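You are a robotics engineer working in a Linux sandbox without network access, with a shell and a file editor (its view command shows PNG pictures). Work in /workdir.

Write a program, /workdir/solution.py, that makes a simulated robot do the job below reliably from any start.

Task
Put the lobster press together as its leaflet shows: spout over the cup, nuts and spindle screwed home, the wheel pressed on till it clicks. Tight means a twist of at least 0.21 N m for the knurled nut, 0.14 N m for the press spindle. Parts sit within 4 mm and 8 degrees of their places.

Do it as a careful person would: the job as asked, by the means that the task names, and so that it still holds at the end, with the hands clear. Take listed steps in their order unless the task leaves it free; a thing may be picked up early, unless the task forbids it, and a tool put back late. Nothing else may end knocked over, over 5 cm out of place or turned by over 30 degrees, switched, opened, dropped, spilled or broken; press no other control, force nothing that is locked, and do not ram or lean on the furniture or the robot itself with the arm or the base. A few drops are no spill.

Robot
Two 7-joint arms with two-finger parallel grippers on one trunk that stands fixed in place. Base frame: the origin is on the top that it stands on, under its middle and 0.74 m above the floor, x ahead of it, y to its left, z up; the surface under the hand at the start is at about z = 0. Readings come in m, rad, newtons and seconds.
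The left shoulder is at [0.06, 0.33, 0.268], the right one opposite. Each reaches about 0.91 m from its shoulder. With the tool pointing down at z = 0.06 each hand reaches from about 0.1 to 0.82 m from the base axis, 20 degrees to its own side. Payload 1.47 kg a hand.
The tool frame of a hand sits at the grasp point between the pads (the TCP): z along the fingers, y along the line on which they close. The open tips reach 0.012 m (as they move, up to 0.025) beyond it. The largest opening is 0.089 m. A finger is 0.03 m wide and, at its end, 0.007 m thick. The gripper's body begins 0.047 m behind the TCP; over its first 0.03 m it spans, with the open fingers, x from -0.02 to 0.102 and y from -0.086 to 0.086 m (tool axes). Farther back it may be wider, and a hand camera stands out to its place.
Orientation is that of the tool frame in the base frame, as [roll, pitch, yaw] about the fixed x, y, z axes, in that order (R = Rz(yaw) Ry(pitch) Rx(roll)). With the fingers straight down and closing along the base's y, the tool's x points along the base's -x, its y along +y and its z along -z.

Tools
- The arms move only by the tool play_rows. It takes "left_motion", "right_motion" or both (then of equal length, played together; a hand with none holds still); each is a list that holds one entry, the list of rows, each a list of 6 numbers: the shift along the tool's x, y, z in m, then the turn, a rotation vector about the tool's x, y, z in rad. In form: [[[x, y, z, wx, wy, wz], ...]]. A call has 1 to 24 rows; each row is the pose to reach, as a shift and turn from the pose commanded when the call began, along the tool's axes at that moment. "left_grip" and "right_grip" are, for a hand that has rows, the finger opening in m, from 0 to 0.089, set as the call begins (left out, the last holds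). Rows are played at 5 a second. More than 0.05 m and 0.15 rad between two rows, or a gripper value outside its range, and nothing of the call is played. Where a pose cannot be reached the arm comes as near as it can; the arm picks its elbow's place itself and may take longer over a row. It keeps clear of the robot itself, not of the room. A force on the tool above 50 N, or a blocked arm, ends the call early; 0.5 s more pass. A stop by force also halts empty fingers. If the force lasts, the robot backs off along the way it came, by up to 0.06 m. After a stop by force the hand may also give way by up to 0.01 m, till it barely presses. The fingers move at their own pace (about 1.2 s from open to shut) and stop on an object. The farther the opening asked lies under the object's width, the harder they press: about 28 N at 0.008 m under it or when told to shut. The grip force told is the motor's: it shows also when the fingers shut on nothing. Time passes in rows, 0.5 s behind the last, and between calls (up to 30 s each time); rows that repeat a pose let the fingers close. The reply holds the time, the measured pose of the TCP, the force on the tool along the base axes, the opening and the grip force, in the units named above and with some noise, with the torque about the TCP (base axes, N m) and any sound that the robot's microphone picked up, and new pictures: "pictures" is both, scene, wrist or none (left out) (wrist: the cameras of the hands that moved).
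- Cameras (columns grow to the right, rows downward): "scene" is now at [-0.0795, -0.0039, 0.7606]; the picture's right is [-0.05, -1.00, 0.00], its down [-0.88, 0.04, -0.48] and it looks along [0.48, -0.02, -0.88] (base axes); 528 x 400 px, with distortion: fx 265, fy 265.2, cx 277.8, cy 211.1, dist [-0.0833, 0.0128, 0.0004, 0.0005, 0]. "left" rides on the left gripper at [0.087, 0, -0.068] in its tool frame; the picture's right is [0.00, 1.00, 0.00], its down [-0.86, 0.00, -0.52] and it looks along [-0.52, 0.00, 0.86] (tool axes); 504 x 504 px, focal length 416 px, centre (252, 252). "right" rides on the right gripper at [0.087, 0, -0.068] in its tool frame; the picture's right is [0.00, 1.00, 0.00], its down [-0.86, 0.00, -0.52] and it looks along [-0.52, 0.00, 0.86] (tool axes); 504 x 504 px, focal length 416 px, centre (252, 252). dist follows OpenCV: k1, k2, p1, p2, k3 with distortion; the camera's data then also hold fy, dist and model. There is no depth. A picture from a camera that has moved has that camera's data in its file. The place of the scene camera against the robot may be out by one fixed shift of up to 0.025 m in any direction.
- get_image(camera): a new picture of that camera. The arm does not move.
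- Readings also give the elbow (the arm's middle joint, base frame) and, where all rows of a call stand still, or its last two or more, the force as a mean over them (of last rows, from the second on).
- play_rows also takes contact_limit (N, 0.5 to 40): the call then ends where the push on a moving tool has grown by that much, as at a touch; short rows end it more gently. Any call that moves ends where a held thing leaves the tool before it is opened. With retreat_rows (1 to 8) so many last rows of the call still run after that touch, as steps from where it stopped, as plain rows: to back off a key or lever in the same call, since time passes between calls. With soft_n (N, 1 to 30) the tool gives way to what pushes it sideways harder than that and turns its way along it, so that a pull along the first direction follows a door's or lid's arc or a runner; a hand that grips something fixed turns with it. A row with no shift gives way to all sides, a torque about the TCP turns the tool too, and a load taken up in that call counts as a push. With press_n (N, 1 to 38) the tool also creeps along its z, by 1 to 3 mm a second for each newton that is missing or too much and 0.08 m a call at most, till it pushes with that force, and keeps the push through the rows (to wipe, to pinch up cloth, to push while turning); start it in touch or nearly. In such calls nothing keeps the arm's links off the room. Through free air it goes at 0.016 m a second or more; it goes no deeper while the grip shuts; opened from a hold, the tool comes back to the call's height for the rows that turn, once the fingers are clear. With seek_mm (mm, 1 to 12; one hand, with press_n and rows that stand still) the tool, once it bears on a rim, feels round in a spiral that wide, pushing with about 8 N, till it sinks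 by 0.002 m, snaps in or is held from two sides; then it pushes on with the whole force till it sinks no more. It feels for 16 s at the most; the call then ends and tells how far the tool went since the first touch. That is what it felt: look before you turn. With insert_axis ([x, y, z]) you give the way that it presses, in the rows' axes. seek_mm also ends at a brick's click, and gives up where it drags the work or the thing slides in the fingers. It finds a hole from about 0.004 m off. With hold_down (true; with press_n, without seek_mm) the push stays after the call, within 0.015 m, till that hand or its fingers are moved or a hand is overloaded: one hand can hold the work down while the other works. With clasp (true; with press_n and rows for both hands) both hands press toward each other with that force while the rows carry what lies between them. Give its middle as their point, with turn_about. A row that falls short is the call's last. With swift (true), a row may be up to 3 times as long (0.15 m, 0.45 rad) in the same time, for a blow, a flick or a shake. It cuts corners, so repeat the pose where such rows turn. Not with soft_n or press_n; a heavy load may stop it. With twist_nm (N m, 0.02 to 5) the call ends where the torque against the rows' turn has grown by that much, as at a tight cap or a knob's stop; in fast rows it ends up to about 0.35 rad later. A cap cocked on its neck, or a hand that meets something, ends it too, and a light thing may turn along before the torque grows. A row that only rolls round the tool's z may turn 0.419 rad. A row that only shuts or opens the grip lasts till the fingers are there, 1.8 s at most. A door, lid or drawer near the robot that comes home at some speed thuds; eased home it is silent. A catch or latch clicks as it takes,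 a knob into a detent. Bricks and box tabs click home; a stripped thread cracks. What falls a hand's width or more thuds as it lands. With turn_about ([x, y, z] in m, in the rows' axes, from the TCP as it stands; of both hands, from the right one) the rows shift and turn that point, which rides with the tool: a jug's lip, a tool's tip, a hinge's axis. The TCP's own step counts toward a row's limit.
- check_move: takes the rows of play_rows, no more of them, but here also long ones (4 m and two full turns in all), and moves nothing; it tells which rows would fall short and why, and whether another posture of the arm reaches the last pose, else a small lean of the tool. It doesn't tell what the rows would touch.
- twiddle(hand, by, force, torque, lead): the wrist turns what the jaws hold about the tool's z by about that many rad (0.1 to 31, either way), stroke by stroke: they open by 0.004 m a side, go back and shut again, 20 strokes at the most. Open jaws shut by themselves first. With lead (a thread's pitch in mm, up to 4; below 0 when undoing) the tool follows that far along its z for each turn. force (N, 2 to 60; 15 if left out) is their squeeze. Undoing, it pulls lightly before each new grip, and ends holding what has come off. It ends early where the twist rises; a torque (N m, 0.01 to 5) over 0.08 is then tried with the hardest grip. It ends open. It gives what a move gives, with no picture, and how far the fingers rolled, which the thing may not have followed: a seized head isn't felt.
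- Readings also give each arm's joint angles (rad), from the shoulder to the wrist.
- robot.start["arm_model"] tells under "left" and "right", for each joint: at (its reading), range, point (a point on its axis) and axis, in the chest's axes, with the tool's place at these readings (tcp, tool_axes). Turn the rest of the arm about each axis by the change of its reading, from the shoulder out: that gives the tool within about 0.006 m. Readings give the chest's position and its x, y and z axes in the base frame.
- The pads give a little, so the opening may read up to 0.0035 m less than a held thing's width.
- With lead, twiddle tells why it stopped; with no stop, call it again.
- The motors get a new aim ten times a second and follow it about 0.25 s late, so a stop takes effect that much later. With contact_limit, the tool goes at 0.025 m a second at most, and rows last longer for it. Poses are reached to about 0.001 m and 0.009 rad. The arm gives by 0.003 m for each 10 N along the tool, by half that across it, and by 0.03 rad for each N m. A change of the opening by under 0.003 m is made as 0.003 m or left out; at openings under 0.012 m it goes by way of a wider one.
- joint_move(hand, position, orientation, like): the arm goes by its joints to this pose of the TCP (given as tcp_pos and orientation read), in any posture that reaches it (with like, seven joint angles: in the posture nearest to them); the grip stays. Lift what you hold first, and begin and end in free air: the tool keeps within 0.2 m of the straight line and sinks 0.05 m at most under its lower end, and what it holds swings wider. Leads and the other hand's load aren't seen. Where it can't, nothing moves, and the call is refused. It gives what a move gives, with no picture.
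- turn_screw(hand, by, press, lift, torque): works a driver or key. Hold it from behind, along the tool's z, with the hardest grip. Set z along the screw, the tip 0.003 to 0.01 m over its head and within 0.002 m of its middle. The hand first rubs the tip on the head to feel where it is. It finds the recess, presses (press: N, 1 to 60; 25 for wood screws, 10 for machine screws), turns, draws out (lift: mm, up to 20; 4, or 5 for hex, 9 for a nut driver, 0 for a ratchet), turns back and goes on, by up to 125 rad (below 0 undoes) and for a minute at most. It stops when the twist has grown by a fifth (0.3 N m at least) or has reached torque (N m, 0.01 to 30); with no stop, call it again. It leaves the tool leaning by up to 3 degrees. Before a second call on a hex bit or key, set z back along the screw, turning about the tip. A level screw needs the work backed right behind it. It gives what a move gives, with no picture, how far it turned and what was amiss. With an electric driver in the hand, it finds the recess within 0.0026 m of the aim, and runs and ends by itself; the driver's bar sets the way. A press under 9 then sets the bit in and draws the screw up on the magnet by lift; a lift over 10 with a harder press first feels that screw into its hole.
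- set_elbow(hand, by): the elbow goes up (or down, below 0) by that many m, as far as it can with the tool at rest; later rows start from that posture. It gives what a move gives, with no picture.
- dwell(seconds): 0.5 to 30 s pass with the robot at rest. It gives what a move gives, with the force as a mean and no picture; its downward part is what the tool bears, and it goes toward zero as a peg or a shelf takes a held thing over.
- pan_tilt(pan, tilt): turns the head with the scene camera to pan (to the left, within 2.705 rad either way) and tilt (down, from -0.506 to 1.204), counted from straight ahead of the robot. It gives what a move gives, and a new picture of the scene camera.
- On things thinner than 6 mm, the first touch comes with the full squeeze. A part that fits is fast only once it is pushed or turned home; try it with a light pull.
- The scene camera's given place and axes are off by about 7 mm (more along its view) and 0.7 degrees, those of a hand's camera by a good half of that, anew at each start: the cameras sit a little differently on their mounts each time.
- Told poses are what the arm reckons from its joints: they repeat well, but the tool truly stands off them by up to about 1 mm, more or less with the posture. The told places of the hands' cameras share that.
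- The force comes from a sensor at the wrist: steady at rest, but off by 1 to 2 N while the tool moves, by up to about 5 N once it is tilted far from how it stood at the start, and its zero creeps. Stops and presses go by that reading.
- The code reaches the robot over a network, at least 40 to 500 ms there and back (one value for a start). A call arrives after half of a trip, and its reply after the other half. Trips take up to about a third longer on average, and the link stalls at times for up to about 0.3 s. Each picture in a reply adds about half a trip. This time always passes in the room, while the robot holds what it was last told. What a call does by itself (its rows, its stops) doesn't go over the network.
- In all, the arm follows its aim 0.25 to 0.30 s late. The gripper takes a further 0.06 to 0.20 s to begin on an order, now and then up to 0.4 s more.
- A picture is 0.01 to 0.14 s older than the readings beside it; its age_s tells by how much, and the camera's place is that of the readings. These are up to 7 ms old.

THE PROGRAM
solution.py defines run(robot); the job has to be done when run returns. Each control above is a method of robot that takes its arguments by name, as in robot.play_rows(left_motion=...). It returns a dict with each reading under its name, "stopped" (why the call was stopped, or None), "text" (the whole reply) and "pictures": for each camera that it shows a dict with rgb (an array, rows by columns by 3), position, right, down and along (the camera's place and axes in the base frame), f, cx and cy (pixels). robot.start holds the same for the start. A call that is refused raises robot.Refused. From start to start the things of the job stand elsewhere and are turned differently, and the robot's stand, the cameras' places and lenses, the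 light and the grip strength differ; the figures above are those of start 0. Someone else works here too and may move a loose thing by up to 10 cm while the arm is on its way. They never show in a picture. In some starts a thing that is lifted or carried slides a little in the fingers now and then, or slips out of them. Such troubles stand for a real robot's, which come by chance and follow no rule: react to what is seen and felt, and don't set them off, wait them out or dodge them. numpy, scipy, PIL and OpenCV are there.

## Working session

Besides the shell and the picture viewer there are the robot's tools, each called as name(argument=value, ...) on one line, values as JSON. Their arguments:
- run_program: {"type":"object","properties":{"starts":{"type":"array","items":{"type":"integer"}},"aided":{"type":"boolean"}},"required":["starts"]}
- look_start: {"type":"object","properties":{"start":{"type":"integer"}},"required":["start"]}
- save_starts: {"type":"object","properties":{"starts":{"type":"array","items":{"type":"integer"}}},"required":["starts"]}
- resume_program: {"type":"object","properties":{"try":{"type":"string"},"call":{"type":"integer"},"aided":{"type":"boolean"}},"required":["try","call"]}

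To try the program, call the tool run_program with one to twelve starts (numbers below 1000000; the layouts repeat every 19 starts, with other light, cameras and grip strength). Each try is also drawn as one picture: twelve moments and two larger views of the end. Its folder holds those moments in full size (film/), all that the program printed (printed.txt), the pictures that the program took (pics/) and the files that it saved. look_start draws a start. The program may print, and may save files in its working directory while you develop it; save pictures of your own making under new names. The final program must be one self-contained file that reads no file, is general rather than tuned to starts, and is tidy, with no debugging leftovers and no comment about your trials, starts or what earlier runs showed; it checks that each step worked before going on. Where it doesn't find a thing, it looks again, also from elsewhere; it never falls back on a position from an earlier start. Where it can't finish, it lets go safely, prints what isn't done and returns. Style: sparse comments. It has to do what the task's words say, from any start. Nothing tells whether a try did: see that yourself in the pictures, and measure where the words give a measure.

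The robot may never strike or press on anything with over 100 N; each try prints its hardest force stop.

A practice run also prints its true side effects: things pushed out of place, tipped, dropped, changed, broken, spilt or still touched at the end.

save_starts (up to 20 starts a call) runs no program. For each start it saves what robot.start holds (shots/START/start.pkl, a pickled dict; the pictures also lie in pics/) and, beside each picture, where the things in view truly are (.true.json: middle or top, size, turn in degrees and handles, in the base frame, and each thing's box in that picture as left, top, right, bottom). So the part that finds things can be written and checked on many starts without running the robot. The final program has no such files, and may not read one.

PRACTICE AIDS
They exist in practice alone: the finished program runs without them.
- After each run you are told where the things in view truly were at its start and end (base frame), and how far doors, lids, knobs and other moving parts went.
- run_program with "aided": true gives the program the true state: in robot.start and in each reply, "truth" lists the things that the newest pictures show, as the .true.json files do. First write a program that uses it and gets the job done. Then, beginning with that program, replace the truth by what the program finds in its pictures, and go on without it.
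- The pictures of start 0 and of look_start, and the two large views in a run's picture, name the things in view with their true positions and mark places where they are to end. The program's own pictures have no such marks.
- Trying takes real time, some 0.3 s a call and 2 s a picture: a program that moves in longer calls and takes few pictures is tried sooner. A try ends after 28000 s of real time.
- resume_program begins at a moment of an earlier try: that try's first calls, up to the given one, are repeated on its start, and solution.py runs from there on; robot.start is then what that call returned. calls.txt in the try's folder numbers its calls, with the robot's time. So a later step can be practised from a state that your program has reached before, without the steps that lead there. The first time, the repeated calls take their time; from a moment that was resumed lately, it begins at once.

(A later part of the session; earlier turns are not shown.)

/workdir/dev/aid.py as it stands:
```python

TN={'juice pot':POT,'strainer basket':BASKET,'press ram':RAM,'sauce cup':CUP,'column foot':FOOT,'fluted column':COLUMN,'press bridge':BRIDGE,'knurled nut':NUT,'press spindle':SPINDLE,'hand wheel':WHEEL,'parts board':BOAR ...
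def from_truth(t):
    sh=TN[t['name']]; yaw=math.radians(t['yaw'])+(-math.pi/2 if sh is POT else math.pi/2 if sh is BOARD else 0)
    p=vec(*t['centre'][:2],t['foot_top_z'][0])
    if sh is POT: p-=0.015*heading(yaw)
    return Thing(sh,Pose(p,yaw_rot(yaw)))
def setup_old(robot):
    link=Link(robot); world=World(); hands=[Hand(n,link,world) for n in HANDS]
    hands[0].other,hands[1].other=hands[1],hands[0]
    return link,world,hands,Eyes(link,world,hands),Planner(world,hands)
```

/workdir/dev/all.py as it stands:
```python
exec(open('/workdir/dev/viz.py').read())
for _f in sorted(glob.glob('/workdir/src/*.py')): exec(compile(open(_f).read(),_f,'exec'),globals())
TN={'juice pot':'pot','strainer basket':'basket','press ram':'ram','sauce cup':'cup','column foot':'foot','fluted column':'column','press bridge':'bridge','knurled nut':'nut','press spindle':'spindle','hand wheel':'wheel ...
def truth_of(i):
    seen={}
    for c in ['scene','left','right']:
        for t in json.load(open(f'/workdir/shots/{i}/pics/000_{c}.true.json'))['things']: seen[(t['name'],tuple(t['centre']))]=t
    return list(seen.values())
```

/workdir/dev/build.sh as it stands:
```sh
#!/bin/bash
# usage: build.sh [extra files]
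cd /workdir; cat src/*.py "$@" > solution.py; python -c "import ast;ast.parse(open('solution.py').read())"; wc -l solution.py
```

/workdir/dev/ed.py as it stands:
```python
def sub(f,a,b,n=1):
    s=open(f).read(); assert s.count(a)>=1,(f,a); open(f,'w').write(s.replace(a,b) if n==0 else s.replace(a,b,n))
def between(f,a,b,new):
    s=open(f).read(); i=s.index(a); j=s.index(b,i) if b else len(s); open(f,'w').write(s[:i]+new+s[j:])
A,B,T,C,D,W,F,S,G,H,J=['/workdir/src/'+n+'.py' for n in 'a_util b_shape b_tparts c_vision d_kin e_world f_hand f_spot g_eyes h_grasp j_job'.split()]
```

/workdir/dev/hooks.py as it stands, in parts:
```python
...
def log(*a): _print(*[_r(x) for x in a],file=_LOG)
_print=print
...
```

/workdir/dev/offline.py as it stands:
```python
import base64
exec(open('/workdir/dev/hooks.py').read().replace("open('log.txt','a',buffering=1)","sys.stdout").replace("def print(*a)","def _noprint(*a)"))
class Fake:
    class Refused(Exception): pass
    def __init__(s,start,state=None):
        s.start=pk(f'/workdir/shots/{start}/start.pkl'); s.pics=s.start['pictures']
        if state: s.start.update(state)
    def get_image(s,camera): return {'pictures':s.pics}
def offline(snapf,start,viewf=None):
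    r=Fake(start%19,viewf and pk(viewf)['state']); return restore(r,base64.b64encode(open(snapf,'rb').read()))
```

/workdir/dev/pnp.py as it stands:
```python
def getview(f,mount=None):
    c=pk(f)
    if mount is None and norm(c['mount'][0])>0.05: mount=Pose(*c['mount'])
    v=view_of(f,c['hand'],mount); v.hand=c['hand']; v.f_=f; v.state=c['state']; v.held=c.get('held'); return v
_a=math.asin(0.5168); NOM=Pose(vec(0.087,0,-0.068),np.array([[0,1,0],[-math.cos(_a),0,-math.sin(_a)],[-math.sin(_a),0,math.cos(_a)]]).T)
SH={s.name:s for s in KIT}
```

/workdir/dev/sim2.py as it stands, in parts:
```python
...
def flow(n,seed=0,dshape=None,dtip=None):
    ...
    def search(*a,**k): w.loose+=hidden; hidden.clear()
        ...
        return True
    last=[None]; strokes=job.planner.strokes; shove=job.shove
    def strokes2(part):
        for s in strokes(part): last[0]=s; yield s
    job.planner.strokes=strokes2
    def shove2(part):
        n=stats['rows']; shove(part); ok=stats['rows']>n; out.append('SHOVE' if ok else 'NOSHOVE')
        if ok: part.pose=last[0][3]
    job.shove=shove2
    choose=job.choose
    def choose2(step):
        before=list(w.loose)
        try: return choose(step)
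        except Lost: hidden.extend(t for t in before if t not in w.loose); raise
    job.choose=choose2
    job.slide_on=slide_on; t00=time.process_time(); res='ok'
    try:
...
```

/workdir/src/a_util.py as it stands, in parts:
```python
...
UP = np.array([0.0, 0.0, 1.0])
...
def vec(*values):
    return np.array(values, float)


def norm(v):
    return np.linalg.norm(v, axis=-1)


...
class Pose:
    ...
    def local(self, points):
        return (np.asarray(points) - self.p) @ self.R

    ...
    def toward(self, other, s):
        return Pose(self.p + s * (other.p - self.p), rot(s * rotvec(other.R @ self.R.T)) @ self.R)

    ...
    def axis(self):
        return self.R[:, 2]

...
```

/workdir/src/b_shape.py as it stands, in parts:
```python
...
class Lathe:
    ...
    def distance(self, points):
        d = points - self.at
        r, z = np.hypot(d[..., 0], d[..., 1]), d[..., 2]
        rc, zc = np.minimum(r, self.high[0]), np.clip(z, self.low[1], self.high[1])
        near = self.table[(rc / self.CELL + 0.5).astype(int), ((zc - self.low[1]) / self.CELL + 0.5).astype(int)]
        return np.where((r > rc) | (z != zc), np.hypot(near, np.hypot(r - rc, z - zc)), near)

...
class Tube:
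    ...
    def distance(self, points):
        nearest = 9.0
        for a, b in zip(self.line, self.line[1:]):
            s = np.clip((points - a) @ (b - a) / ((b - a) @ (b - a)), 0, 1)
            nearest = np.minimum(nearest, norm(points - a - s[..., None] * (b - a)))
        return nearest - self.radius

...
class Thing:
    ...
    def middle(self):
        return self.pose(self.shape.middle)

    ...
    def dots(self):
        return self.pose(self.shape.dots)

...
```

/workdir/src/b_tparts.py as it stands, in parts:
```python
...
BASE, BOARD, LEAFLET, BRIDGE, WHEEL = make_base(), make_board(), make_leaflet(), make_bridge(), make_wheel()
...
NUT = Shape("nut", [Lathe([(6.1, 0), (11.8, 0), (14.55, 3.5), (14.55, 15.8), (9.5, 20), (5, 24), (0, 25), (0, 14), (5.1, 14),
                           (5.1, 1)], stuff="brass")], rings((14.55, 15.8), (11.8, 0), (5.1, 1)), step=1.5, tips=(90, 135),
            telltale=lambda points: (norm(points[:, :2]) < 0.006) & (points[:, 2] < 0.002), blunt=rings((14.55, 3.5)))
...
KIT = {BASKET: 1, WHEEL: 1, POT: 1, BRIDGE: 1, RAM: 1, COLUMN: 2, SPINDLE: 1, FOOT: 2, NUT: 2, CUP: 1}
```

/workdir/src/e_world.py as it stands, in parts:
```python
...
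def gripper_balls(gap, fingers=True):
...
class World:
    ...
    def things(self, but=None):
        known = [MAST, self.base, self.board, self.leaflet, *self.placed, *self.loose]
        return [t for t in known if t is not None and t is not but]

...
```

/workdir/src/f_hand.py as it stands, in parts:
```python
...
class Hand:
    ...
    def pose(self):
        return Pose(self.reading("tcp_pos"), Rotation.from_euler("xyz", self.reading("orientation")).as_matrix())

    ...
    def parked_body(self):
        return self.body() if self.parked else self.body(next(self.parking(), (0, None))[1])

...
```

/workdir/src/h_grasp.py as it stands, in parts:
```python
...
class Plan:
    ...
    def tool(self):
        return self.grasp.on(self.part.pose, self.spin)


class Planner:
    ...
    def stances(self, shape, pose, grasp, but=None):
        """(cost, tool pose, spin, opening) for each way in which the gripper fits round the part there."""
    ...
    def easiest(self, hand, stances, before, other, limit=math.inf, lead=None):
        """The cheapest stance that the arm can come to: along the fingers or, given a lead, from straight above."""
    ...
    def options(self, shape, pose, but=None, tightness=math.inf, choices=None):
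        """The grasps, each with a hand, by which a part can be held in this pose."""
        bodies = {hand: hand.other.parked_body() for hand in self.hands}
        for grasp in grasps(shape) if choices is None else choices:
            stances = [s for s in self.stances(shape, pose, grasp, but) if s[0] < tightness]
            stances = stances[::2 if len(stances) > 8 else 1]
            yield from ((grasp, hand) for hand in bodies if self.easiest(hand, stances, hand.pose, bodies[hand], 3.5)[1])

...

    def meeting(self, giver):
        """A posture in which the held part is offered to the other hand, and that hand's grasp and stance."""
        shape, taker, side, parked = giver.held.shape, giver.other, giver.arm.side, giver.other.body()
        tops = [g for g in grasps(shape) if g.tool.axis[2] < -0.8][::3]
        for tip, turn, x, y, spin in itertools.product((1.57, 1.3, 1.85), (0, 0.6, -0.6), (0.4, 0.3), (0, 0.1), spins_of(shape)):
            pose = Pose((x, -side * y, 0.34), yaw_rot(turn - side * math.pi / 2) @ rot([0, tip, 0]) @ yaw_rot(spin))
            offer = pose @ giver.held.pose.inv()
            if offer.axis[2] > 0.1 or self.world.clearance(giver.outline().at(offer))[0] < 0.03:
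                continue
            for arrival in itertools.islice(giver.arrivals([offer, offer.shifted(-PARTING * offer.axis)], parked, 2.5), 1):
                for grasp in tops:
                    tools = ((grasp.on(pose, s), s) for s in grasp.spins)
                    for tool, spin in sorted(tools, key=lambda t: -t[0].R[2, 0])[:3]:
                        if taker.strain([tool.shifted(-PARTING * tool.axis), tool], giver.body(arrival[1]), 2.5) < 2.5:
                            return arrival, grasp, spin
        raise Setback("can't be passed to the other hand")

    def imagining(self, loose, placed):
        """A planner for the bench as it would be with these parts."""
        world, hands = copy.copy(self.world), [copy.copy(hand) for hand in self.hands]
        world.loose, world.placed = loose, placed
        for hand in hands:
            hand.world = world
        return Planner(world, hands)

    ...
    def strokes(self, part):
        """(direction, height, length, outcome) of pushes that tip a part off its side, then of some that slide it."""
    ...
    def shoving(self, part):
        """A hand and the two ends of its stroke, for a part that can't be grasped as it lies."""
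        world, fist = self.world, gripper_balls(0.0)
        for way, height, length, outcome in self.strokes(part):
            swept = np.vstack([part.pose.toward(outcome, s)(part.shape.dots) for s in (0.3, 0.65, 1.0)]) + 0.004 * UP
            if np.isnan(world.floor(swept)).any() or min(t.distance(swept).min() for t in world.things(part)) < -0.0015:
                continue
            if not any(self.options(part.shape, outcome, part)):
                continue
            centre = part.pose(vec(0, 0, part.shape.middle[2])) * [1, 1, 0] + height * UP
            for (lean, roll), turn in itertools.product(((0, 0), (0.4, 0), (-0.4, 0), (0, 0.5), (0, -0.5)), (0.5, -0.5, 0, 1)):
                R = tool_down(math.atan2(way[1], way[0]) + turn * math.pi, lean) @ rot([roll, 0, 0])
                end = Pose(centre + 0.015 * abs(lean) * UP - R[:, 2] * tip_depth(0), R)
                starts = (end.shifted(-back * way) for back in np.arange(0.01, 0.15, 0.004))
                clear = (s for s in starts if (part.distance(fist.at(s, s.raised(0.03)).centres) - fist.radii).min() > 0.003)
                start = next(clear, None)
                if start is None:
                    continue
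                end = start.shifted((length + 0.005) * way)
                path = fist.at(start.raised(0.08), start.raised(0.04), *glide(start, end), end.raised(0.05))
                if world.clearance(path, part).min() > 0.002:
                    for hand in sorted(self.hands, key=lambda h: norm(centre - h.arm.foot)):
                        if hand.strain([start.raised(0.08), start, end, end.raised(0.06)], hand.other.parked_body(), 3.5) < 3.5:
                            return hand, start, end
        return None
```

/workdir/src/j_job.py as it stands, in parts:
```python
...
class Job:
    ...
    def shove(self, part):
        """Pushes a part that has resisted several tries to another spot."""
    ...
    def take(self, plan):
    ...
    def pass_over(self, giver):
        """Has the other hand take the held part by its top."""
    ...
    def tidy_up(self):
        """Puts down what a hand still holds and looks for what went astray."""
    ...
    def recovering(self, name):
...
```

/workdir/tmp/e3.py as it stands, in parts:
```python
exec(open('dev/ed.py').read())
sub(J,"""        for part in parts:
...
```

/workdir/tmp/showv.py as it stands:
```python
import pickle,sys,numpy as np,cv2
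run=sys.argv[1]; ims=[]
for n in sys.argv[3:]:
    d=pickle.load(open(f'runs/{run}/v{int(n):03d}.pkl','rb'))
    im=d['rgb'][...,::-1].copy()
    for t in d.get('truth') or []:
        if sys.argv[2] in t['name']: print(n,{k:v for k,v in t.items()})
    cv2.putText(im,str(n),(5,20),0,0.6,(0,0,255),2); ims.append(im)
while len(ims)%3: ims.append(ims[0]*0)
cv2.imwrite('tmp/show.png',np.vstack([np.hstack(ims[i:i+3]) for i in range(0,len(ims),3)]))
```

```bash
cd /workdir; cat > tmp/t71.py <<'EOF'
exec(open('/workdir/dev/data.py').read())
job,more=offline('runs/035_start10/s209.pkl',10); w=job.world; pl=job.planner
part=min((t for t in w.loose if t.shape is NUT),key=lambda t:norm(t.middle-vec(.369,-.017,0)))
_print('local',w.base.pose.local(part.middle).round(3),part.pose.axis.round(2))
for t in w.things(part):
    d=t.distance(part.dots).min()
    if d<0.08:_print(t.shape.name,round(d,4),w.base.pose.local(t.middle).round(3))
fist=gripper_balls(0.0)
for way,height,length,outcome in pl.strokes(part):
    swept = np.vstack([part.pose.toward(outcome, s)(part.shape.dots) for s in (0.3, 0.65, 1.0)]) + 0.004 * UP
    r=min((t.distance(swept).min(),t.shape.name) for t in w.things(part))
    _print(way.round(2),length,round(r[0],4),r[1],r[0]>-0.0015 and any(pl.options(part.shape,outcome,part)))
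EOF
python tmp/t71.py 2>&1 | grep -v "False$" | head -30; python tmp/showv.py 035_start10 xx 53 54
```

```text
local [-0.018 -0.121  0.014] [-0.53  0.85 -0.  ]
base 0.0012 [-0.028 -0.     0.084]
board 0.011 [-0.02  -0.262  0.017]
column 0.0683 [ 0.06  -0.182  0.057]
foot 0.0747 [ 0.092 -0.102  0.008]
[ 0.98 -0.22  0.  ] 0.06 0.0006 board True
[-0.99 -0.17  0.  ] 0.06 0.0034 board True
[ 0.98 -0.22  0.  ] 0.035 0.0035 base True
[-0.99 -0.17  0.  ] 0.035 0.0029 base True
```

View /workdir/tmp/show.png

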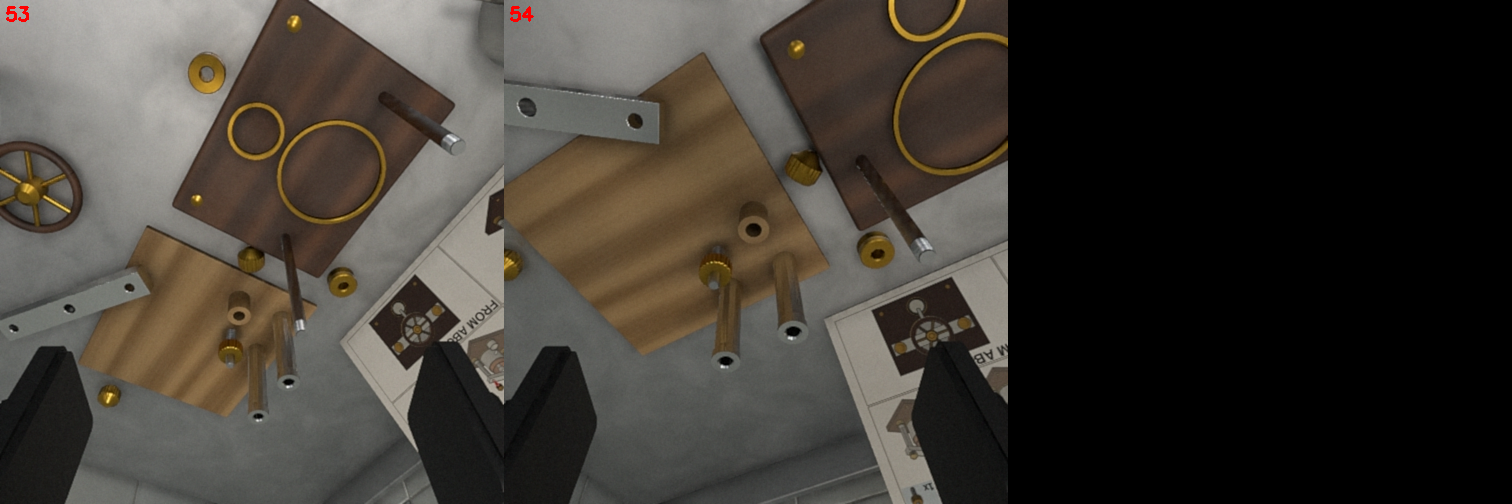

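```bash
cd /workdir; cat > tmp/e4.py <<'EOF'
exec(open('dev/ed.py').read())
sub(H,"""            for (lean, roll), turn in itertools.product(((0, 0), (0.4, 0), (-0.4, 0), (0, 0.5), (0, -0.5)), (0.5, -0.5, 0, 1)):
""","""            for (lean, roll), turn in itertools.product(slants, (0.5, -0.5, 0, 1)):
""")
sub(H,"""        world, fist = self.world, gripper_balls(0.0)
""","""        world, fist = self.world, gripper_balls(0.0)
        slants = sorted(itertools.product((0, 0.4, -0.4, 0.8, -0.8), (0, 0.5, -0.5)), key=lambda s: math.hypot(*s))
""")
EOF
python tmp/e4.py; cat >> tmp/t71.py <<'EOF'
t0=time.process_time(); r=pl.shoving(part); _print('RES',r and (r[0].name,r[1].p,r[2].p,r[1].axis),time.process_time()-t0)
EOF
python tmp/t71.py 2>&1 | tail -1
cat > dev/flip.py <<'EOF'


_make_room=Job.make_room
def _flip(job):
    _make_room(job); w,pl=job.world,job.planner
    for _ in range(3):
        with job.recovering('flip'):
            job.tidy_up(); part=next((t for t in w.loose if t.shape is WHEEL),None)
            if part is None or part.tilt>1: return
            grasp,hand=next(pl.options(WHEEL,part.pose,part)); cost,take=pl.easiest(hand,pl.stances(WHEEL,part.pose,grasp,part),hand.pose,hand.other.parked_body())
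            job.take(Plan(cost,hand,part,None,grasp,take,take))
            src=_MEET.replace('g.tool.axis[2] < -0.8','g.tool.axis[2] > 0.8').replace('turn - side * math.pi / 2','turn + side * math.pi / 2'); ns={}; exec(src,globals(),ns)
            keep=Planner.meeting; Planner.meeting=ns['meeting']
            try: job.pass_over(hand)
            finally: Planner.meeting=keep
            log('FLIPPED',hand.other.held is not None); job.tidy_up(); near=w.loose[-1].middle if w.loose[-1].shape is WHEEL else job.lost.pop().near
            w.loose=[t for t in w.loose if t.shape is not WHEEL]; job.eyes.search(near,0.12,{WHEEL:WHEEL.tips},limit=12)
Job.make_room=_flip
EOF
python - <<'EOF'
import textwrap
s=open('/workdir/src/h_grasp.py').read(); i=s.index('    def meeting('); j=s.index('    def imagining(')
open('/workdir/dev/flip.py','a').write('_MEET='+repr(textwrap.dedent(s[i:j]))+'\n')
EOF
(python dev/sim2.py 0.1 2.2 4.3 6.1 8.2 10.3 12.1 14.2 16.3 18.1 > tmp/o1.txt 2>&1 & python dev/sim2.py 1.1 3.2 5.3 7.1 9.2 11.3 13.1 15.2 17.3 > tmp/o2.txt 2>&1; wait); cat tmp/o1.txt tmp/o2.txt | cut -c1-260
```

```text
RES ('left', array([ 0.3252232 , -0.01902049,  0.03684088]), array([ 0.36423609, -0.02785196,  0.03684088]), array([ 0.7198543 ,  0.32860042, -0.61141766])) 1.1626807039999998
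Still running in the background as job /tmp/bash_jobs.1000/b795d0c79991 (pid 12920).
```

```bash
cd /workdir; cat tmp/o1.txt tmp/o2.txt | awk '{print $1,$2,$3,$NF, ($3=="ok"?"":$0)}' | cut -c1-900; dev/build.sh dev/hooks.py dev/flip.py; cat tmp/lg.sh
```

```text
0 1 ok 23 
2 2 ok 81 
4 3 ok 63 
6 1 FAIL 65 6 1 FAIL the column could not be put in place | cup l0.4 !cup: is no longer where it was. cup l0.6 0s; foot r2.3 !foot: the foot had to be set down elsewhere first. foot l3.4 l0.6 12s; colu r0.3 !column: is no longer where it was. colu r0.2 4s; !column: DROP90 [  22. -131.]. !column: can't be grasped as it lies. !column: had to be pushed elsewhere first. !column: had to be pushed elsewhere first. !column: had to be pushed elsewhere first. !column: had to be pushed elsewhere first. !column: had to be pushed elsewhere first. | cpu 65
8 2 ok 106 
10 3 ok 39 
12 1 ok 113 
14 2 FAIL 71 14 2 FAIL the bridge could not be put in place | cup l2.9 l0.6 8s; ram l1.0 !ram: DROP0 [-79. 318.]. ram l1.7 2s; foot l3.5 l0.6 !foot: DROP0 [-150.  -69.]. foot l4.6 l0.8 10s; foot l4.6 l0.6 !foot: is no longer where it was. foot l3.6 l0.6 5s; colu r0.3 !column: is no longer where it was. colu r0.2 1s; !bridge: can't be grasped as it lies. !bridge: had to be pushed elsewhere first. !bridge: had to be pushed elsewhere first. !bridge: had to be pushed elsewhere first. !bridge: had to be pushed elsewhere first. !bridge: had to be pushed elsewhere first. | cpu 71
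16 3 ok 67 
18 1 ok 20 
1 1 ok 42 
3 2 ok 24 
5 3 ok 78 
7 1 ok 15 
9 2 ok 57 
11 3 ok 56 
13 1 ok 46 
15 2 ok 39 
17 3 ok 35 
2565 solution.py
#!/bin/bash
# lg.sh run from to : log lines and calls
grep -v -E "inhand|TRUE|  swing [0-9]+ None" runs/$1/log.txt | cut -c1-${4:-210} | sed -n "$2,$3p"
```

```bash
cd /workdir; python - <<'EOF'
s=open('dev/sim2.py').read()
a=s.index("        n=stats['rows']; shove(part)"); b=s.index("    job.shove=shove2")
s=s[:a]+"""        try: shove(part); out.append('NOSHOVE')
        except Lost: part.pose=last[0][3]; out.append('SHOVE'); raise
"""+s[b:]
open('dev/sim2.py','w').write(s)
EOF
cat > tmp/t72.py <<'EOF'
import sys; sys.argv=sys.argv[:1]
exec(open('/workdir/dev/sim2.py').read())
_ch=Job.choose
def ch(self,step):
    if step.shape is BRIDGE:
        w=self.world; pl=self.planner; part=next(t for t in w.loose if t.shape is BRIDGE)
        _print('bridge',w.base.pose.local(part.middle).round(3),part.middle.round(3),part.pose.yaw, 'opts',len(list(pl.options(BRIDGE,part.pose,part))))
        for t in w.things(part):
            d=t.distance(part.dots).min()
            if d<0.1:_print(' ',t.shape.name,round(d,4),w.base.pose.local(t.middle).round(3),t.restaged)
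    return _ch(self,step)
Job.choose=ch
flow(14,2)
EOF
(python dev/sim2.py 6.1 > tmp/o1.txt 2>&1 & python tmp/t72.py > tmp/o2.txt 2>&1; wait); cat tmp/o1.txt tmp/o2.txt | cut -c1-700 | head -50
```

```text
6 1 ok | cup l0.4 !cup: is no longer where it was. cup l0.6 1s; foot r2.3 !foot: the foot had to be set down elsewhere first. foot l3.4 l0.6 13s; colu r0.3 !column: is no longer where it was. colu r0.2 4s; !column: DROP90 [  22. -131.]. !column: can't be grasped as it lies. SHOVE !column: had to be pushed elsewhere first. colu r4.4 l0.0 !column: the column had to be set down elsewhere first. colu r5.4 l0.8 26s; brid l2.3 l0.1 !bridge: DROP90 [-188. -350.]. !bridge: can't be grasped as it lies. SHOVE !bridge: had to be pushed elsewhere first. brid l2.0 4s; | cpu 61
bridge [-0.108 -0.264  0.015] [ 0.227 -0.16   0.015] 1.567889314368829 opts 0
  base 0.0586 [-0.028 -0.     0.084] False
  board -0.004 [-0.02  -0.261  0.019] False
  spindle 0.0191 [-0.06  -0.303  0.038] False
  nut 0.0177 [-0.129 -0.396  0.013] False
bridge [-0.108 -0.264  0.015] [ 0.227 -0.16   0.015] 1.567889314368829 opts 0
  base 0.0586 [-0.028 -0.     0.084] False
  board -0.004 [-0.02  -0.261  0.019] False
  spindle 0.0191 [-0.06  -0.303  0.038] False
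  nut 0.0177 [-0.129 -0.396  0.013] False
bridge [-0.108 -0.264  0.015] [ 0.227 -0.16   0.015] 1.567889314368829 opts 0
  base 0.0586 [-0.028 -0.     0.084] False
  board -0.004 [-0.02  -0.261  0.019] False
  spindle 0.0191 [-0.06  -0.303  0.038] False
  nut 0.0177 [-0.129 -0.396  0.013] False
bridge [-0.166 -0.249  0.015] [ 0.169 -0.145  0.015] 1.567889314368829 opts 90
  mast 0.0887 [-0.361 -0.105  0.375] False
  base 0.0573 [-0.028 -0.     0.084] False
  board 0.0222 [-0.02  -0.261  0.019] False
  spindle 0.0744 [-0.06  -0.303  0.038] False
  nut 0.0361 [-0.129 -0.396  0.013] False
14 2 ok | cup l2.9 l0.6 8s; ram l1.0 !ram: DROP0 [-79. 318.]. ram l1.7 2s; foot l3.5 l0.6 !foot: DROP0 [-150.  -69.]. foot l4.6 l0.8 10s; foot l4.6 l0.6 !foot: is no longer where it was. foot l3.6 l0.6 5s; colu r0.3 !column: is no longer where it was. colu r0.2 1s; !bridge: can't be grasped as it lies. SHOVE !bridge: had to be pushed elsewhere first. brid l0.9 l0.1 12s; | cpu 49
```

```bash
cd /workdir; cat > tmp/t73.py <<'EOF'
import sys; sys.argv=sys.argv[:1]
exec(open('/workdir/dev/sim.py').read())
_print([t for t in truth_of(14) if 'bridge' in t['name'] or 'board' in t['name']])
for d in sorted(glob.glob('/workdir/runs/0[2-9]*_start*')):
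    f=sorted(glob.glob(d+'/s[0-9]*.pkl'))
    if f:
        s=pk(f[0]); S={x.name:x for x in [*KIT,BASE,BOARD,LEAFLET]}; T=lambda t:t and Thing(S[t[0]],Pose(*t[1]))
        b=[T(t) for t in s['loose'] if t[0]=='bridge']; bd=T(s['board'])
        if b and bd and bd.distance(b[0].dots).min()<0.001: _print(d[14:],int(d.split('start')[1])%19,b[0].middle.round(4),round(b[0].tilt,3),bd.distance(b[0].dots).min().round(4),b[0].dots[:,2].min().round(4))
EOF
python tmp/t73.py | cut -c1-600; grep -n "def make_bridge" -A8 src/b_tparts.py
```

```text
[{'name': 'press bridge', 'centre': [0.23, -0.158, 0.017], 'size': [0.196, 0.03, 0.018], 'yaw': -90.0, 'tilt': 0, 'foot_top_z': [0.008, 0.026], 'box': [14, 0, 238, 17]}, {'name': 'parts board', 'centre': [0.316, -0.158, 0.019], 'size': [0.23, 0.22, 0.038], 'yaw': -90.0, 'tilt': 0, 'foot_top_z': [0.0, 0.038], 'box': [6, 0, 257, 196]}]
021_start12 12 [ 0.1695 -0.2502  0.017 ] 0.001 0.0002 0.0081
021_start16 16 [ 0.1785 -0.4198  0.0145] 0.071 -0.0002 0.0003
021_start2 2 [ 0.1843 -0.4902  0.0131] 0.099 -0.0017 -0.0003
021_start4 4 [ 0.2801 -0.3072  0.0172] 0.001 0.0009 0.0083
021_start9 9 [ 0.1862 -0.1853  0.017 ] 0.0 0.0003 0.0082
023_start12 12 [ 0.1696 -0.25    0.017 ] 0.001 0.0001 0.0081
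023_start16 16 [ 0.1797 -0.4192  0.0148] 0.053 0.0002 0.0007
024_start10 10 [ 0.2208 -0.1737  0.0139] 0.086 0.0002 0.0003
024_start12 12 [ 0.1695 -0.2494  0.0172] 0.0 0.0004 0.0084
024_start14 14 [ 0.2292 -0.1574  0.0171] 0.001 -0.0004 0.0082
024_start17 17 [ 0.2389 -0.1316  0.0176] 0.001 0.001 0.0086
024_start18 18 [ 0.213  -0.4533  0.0139] 0.05 0.0004 0.0005
024_start2 2 [ 0.1846 -0.4899  0.014 ] 0.094 -0.001 0.0005
024_start3 3 [ 0.28   -0.2075  0.0168] 0.001 0.0001 0.0079
024_start6 6 [ 0.219  -0.3043  0.0135] 0.079 0.0004 0.0007
024_start9 9 [ 0.1853 -0.1848  0.0164] 0.001 0.0006 0.0076
027_start18 18 [ 0.2123 -0.4531  0.0131] 0.048 -0.0 -0.0003
027_start42 4 [ 0.28   -0.3071  0.0174] 0.0 0.0007 0.0085
027_start45 7 [ 0.2971 -0.452   0.016 ] 0.064 0.0006 0.0009
027_start53 15 [ 0.2522 -0.203   0.0172] 0.159 0.001 0.001
027_start54 16 [ 0.1786 -0.4199  0.0143] 0.051 0.0005 0.0005
027_start56 18 [ 0.2132 -0.4531  0.0132] 0.049 0.0008 -0.0003
027_start7 7 [ 0.2971 -0.452   0.0155] 0.065 0.001 0.0005
028_start59 2 [ 0.1847 -0.4894  0.0137] 0.064 0.0004 0.0002
028_start60 3 [ 0.2793 -0.2075  0.0165] 0.0 0.0001 0.0076
028_start63 6 [ 0.2192 -0.306   0.0125] 0.09 -0.0011 0.0001
028_start66 9 [ 0.1858 -0.1851  0.0166] 0.001 0.0003 0.0077
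028_start67 10 [ 0.2227 -0.1753  0.0132] 0.051 -0.002 0.0004
028_start69 12 [ 0.1692 -0.2498  0.0165] 0.001 -0.0006 0.0076
028_start71 14 [ 0.2293 -0.1579  0.0171] 0.001 0.0004 0.0081
028_start73 16 [ 0.1788 -0.4202  0.0142] 0.055 0.0004 0.0001
028_start74 17 [ 0.2387 -0.132   0.0173] 0.001 0.0002 0.0084
029_start10 10 [ 0.2217 -0.1733  0.0134] 0.067 0.0001 -0.0003
029_start14 14 [ 0.2301 -0.1577  0.0176] 0.0 -0.0001 0.0088
029_start17 17 [ 0.2388 -0.1326  0.0159] 0.001 -0.0003 0.007
029_start2 2 [ 0.1846 -0.4899  0.0137] 0.095 -0.0011 0.0002
029_start3 3 [ 0.2802 -0.2072  0.0168] 0.001 0.0003 0.0079
029_start4 4 [ 0.2794 -0.3079  0.0164] 0.001 0.0004 0.0075
029_start6 6 [ 0.2191 -0.3045  0.014 ] 0.076 0.0004 0.0015
031_start67 10 [ 0.2217 -0.1737  0.0141] 0.07 0.001 0.0003
031_start69 12 [ 0.1692 -0.2495  0.0169] 0.0 -0.0001 0.008
031_start71 14 [ 0.2294 -0.1579  0.0169] 0.001 0.0004 0.008
031_start74 17 [ 0.2384 -0.1317  0.0175] 0.001 0.0005 0.0086
031_start79 3 [ 0.2798 -0.2073  0.0171] 0.0 0.0002 0.0082
031_start80 4 [ 0.2803 -0.3076  0.0173] 0.001 0.0001 0.0084
031_start82 6 [ 0.2193 -0.3065  0.0148] 0.07 0.0004 0.0026
031_start91 15 [ 0.2528 -0.2032  0.0162] 0.147 0.0003 0.0001
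031_start93 17 [ 0.2394 -0.1324  0.0168] 0.002 0.0001 0.0077
034_start102 7 [ 0.2969 -0.4523  0.0152] 0.063 0.0006 0.0002
034_start104 9 [ 0.1864 -0.1846  0.0168] 0.001 0.0001 0.0079
034_start111 16 [ 0.1788 -0.4203  0.0151] 0.055 -0.0 0.001
034_start69 12 [ 0.1691 -0.2498  0.0166] 0.0 0.0001 0.0078
034_start74 17 [ 0.2384 -0.1316  0.0178] 0.001 0.0007 0.0089
034_start88 12 [ 0.1694 -0.25    0.0172] 0.001 0.0003 0.0083
034_start93 17 [ 0.2398 -0.1325  0.0164] 0.002 0.0004 0.0074
034_start97 2 [ 0.1841 -0.4885  0.0149] 0.076 0.0009 0.0013
034_start98 3 [ 0.2801 -0.2091  0.0163] 0.001 -0.0003 0.0074
035_start14 14 [ 0.227  -0.1597  0.015 ] 0.095 -0.004 0.0037
035_start16 16 [ 0.1787 -0.4196  0.0137] 0.051 0.0003 -0.0001
035_start17 17 [ 0.2388 -0.1327  0.0164] 0.001 -0.0001 0.0075
035_start2 2 [ 0.1848 -0.4902  0.013 ] 0.098 -0.0019 -0.0004
035_start3 3 [ 0.2799 -0.2071  0.0163] 0.001 0.0002 0.0073
035_start9 9 [ 0.1853 -0.1854  0.0165] 0.0 -0.0001 0.0077
39:def make_bridge():
40-    bar = Block((-97.6, -14.7, 0), (97.6, 14.7, 17.7))
41-    holes = (-80, 5.85), (0, 6.75), (80, 5.85)
42-    bores = [Lathe([(0, -2), (r, -2), (r, 20), (0, 20)], (x, 0, 0), hole=True) for x, r in holes]
43-    lines = bar.lines() + [line for x, r in holes for line in rings((r, 17.7), (r, 0), x=x)]
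44-    return Shape("bridge", [bar, *bores], lines, math.pi, 2.5, (90,), lambda points: np.abs(points[:, 1]) < 0.014)
45-
46-
47-def make_wheel():
```

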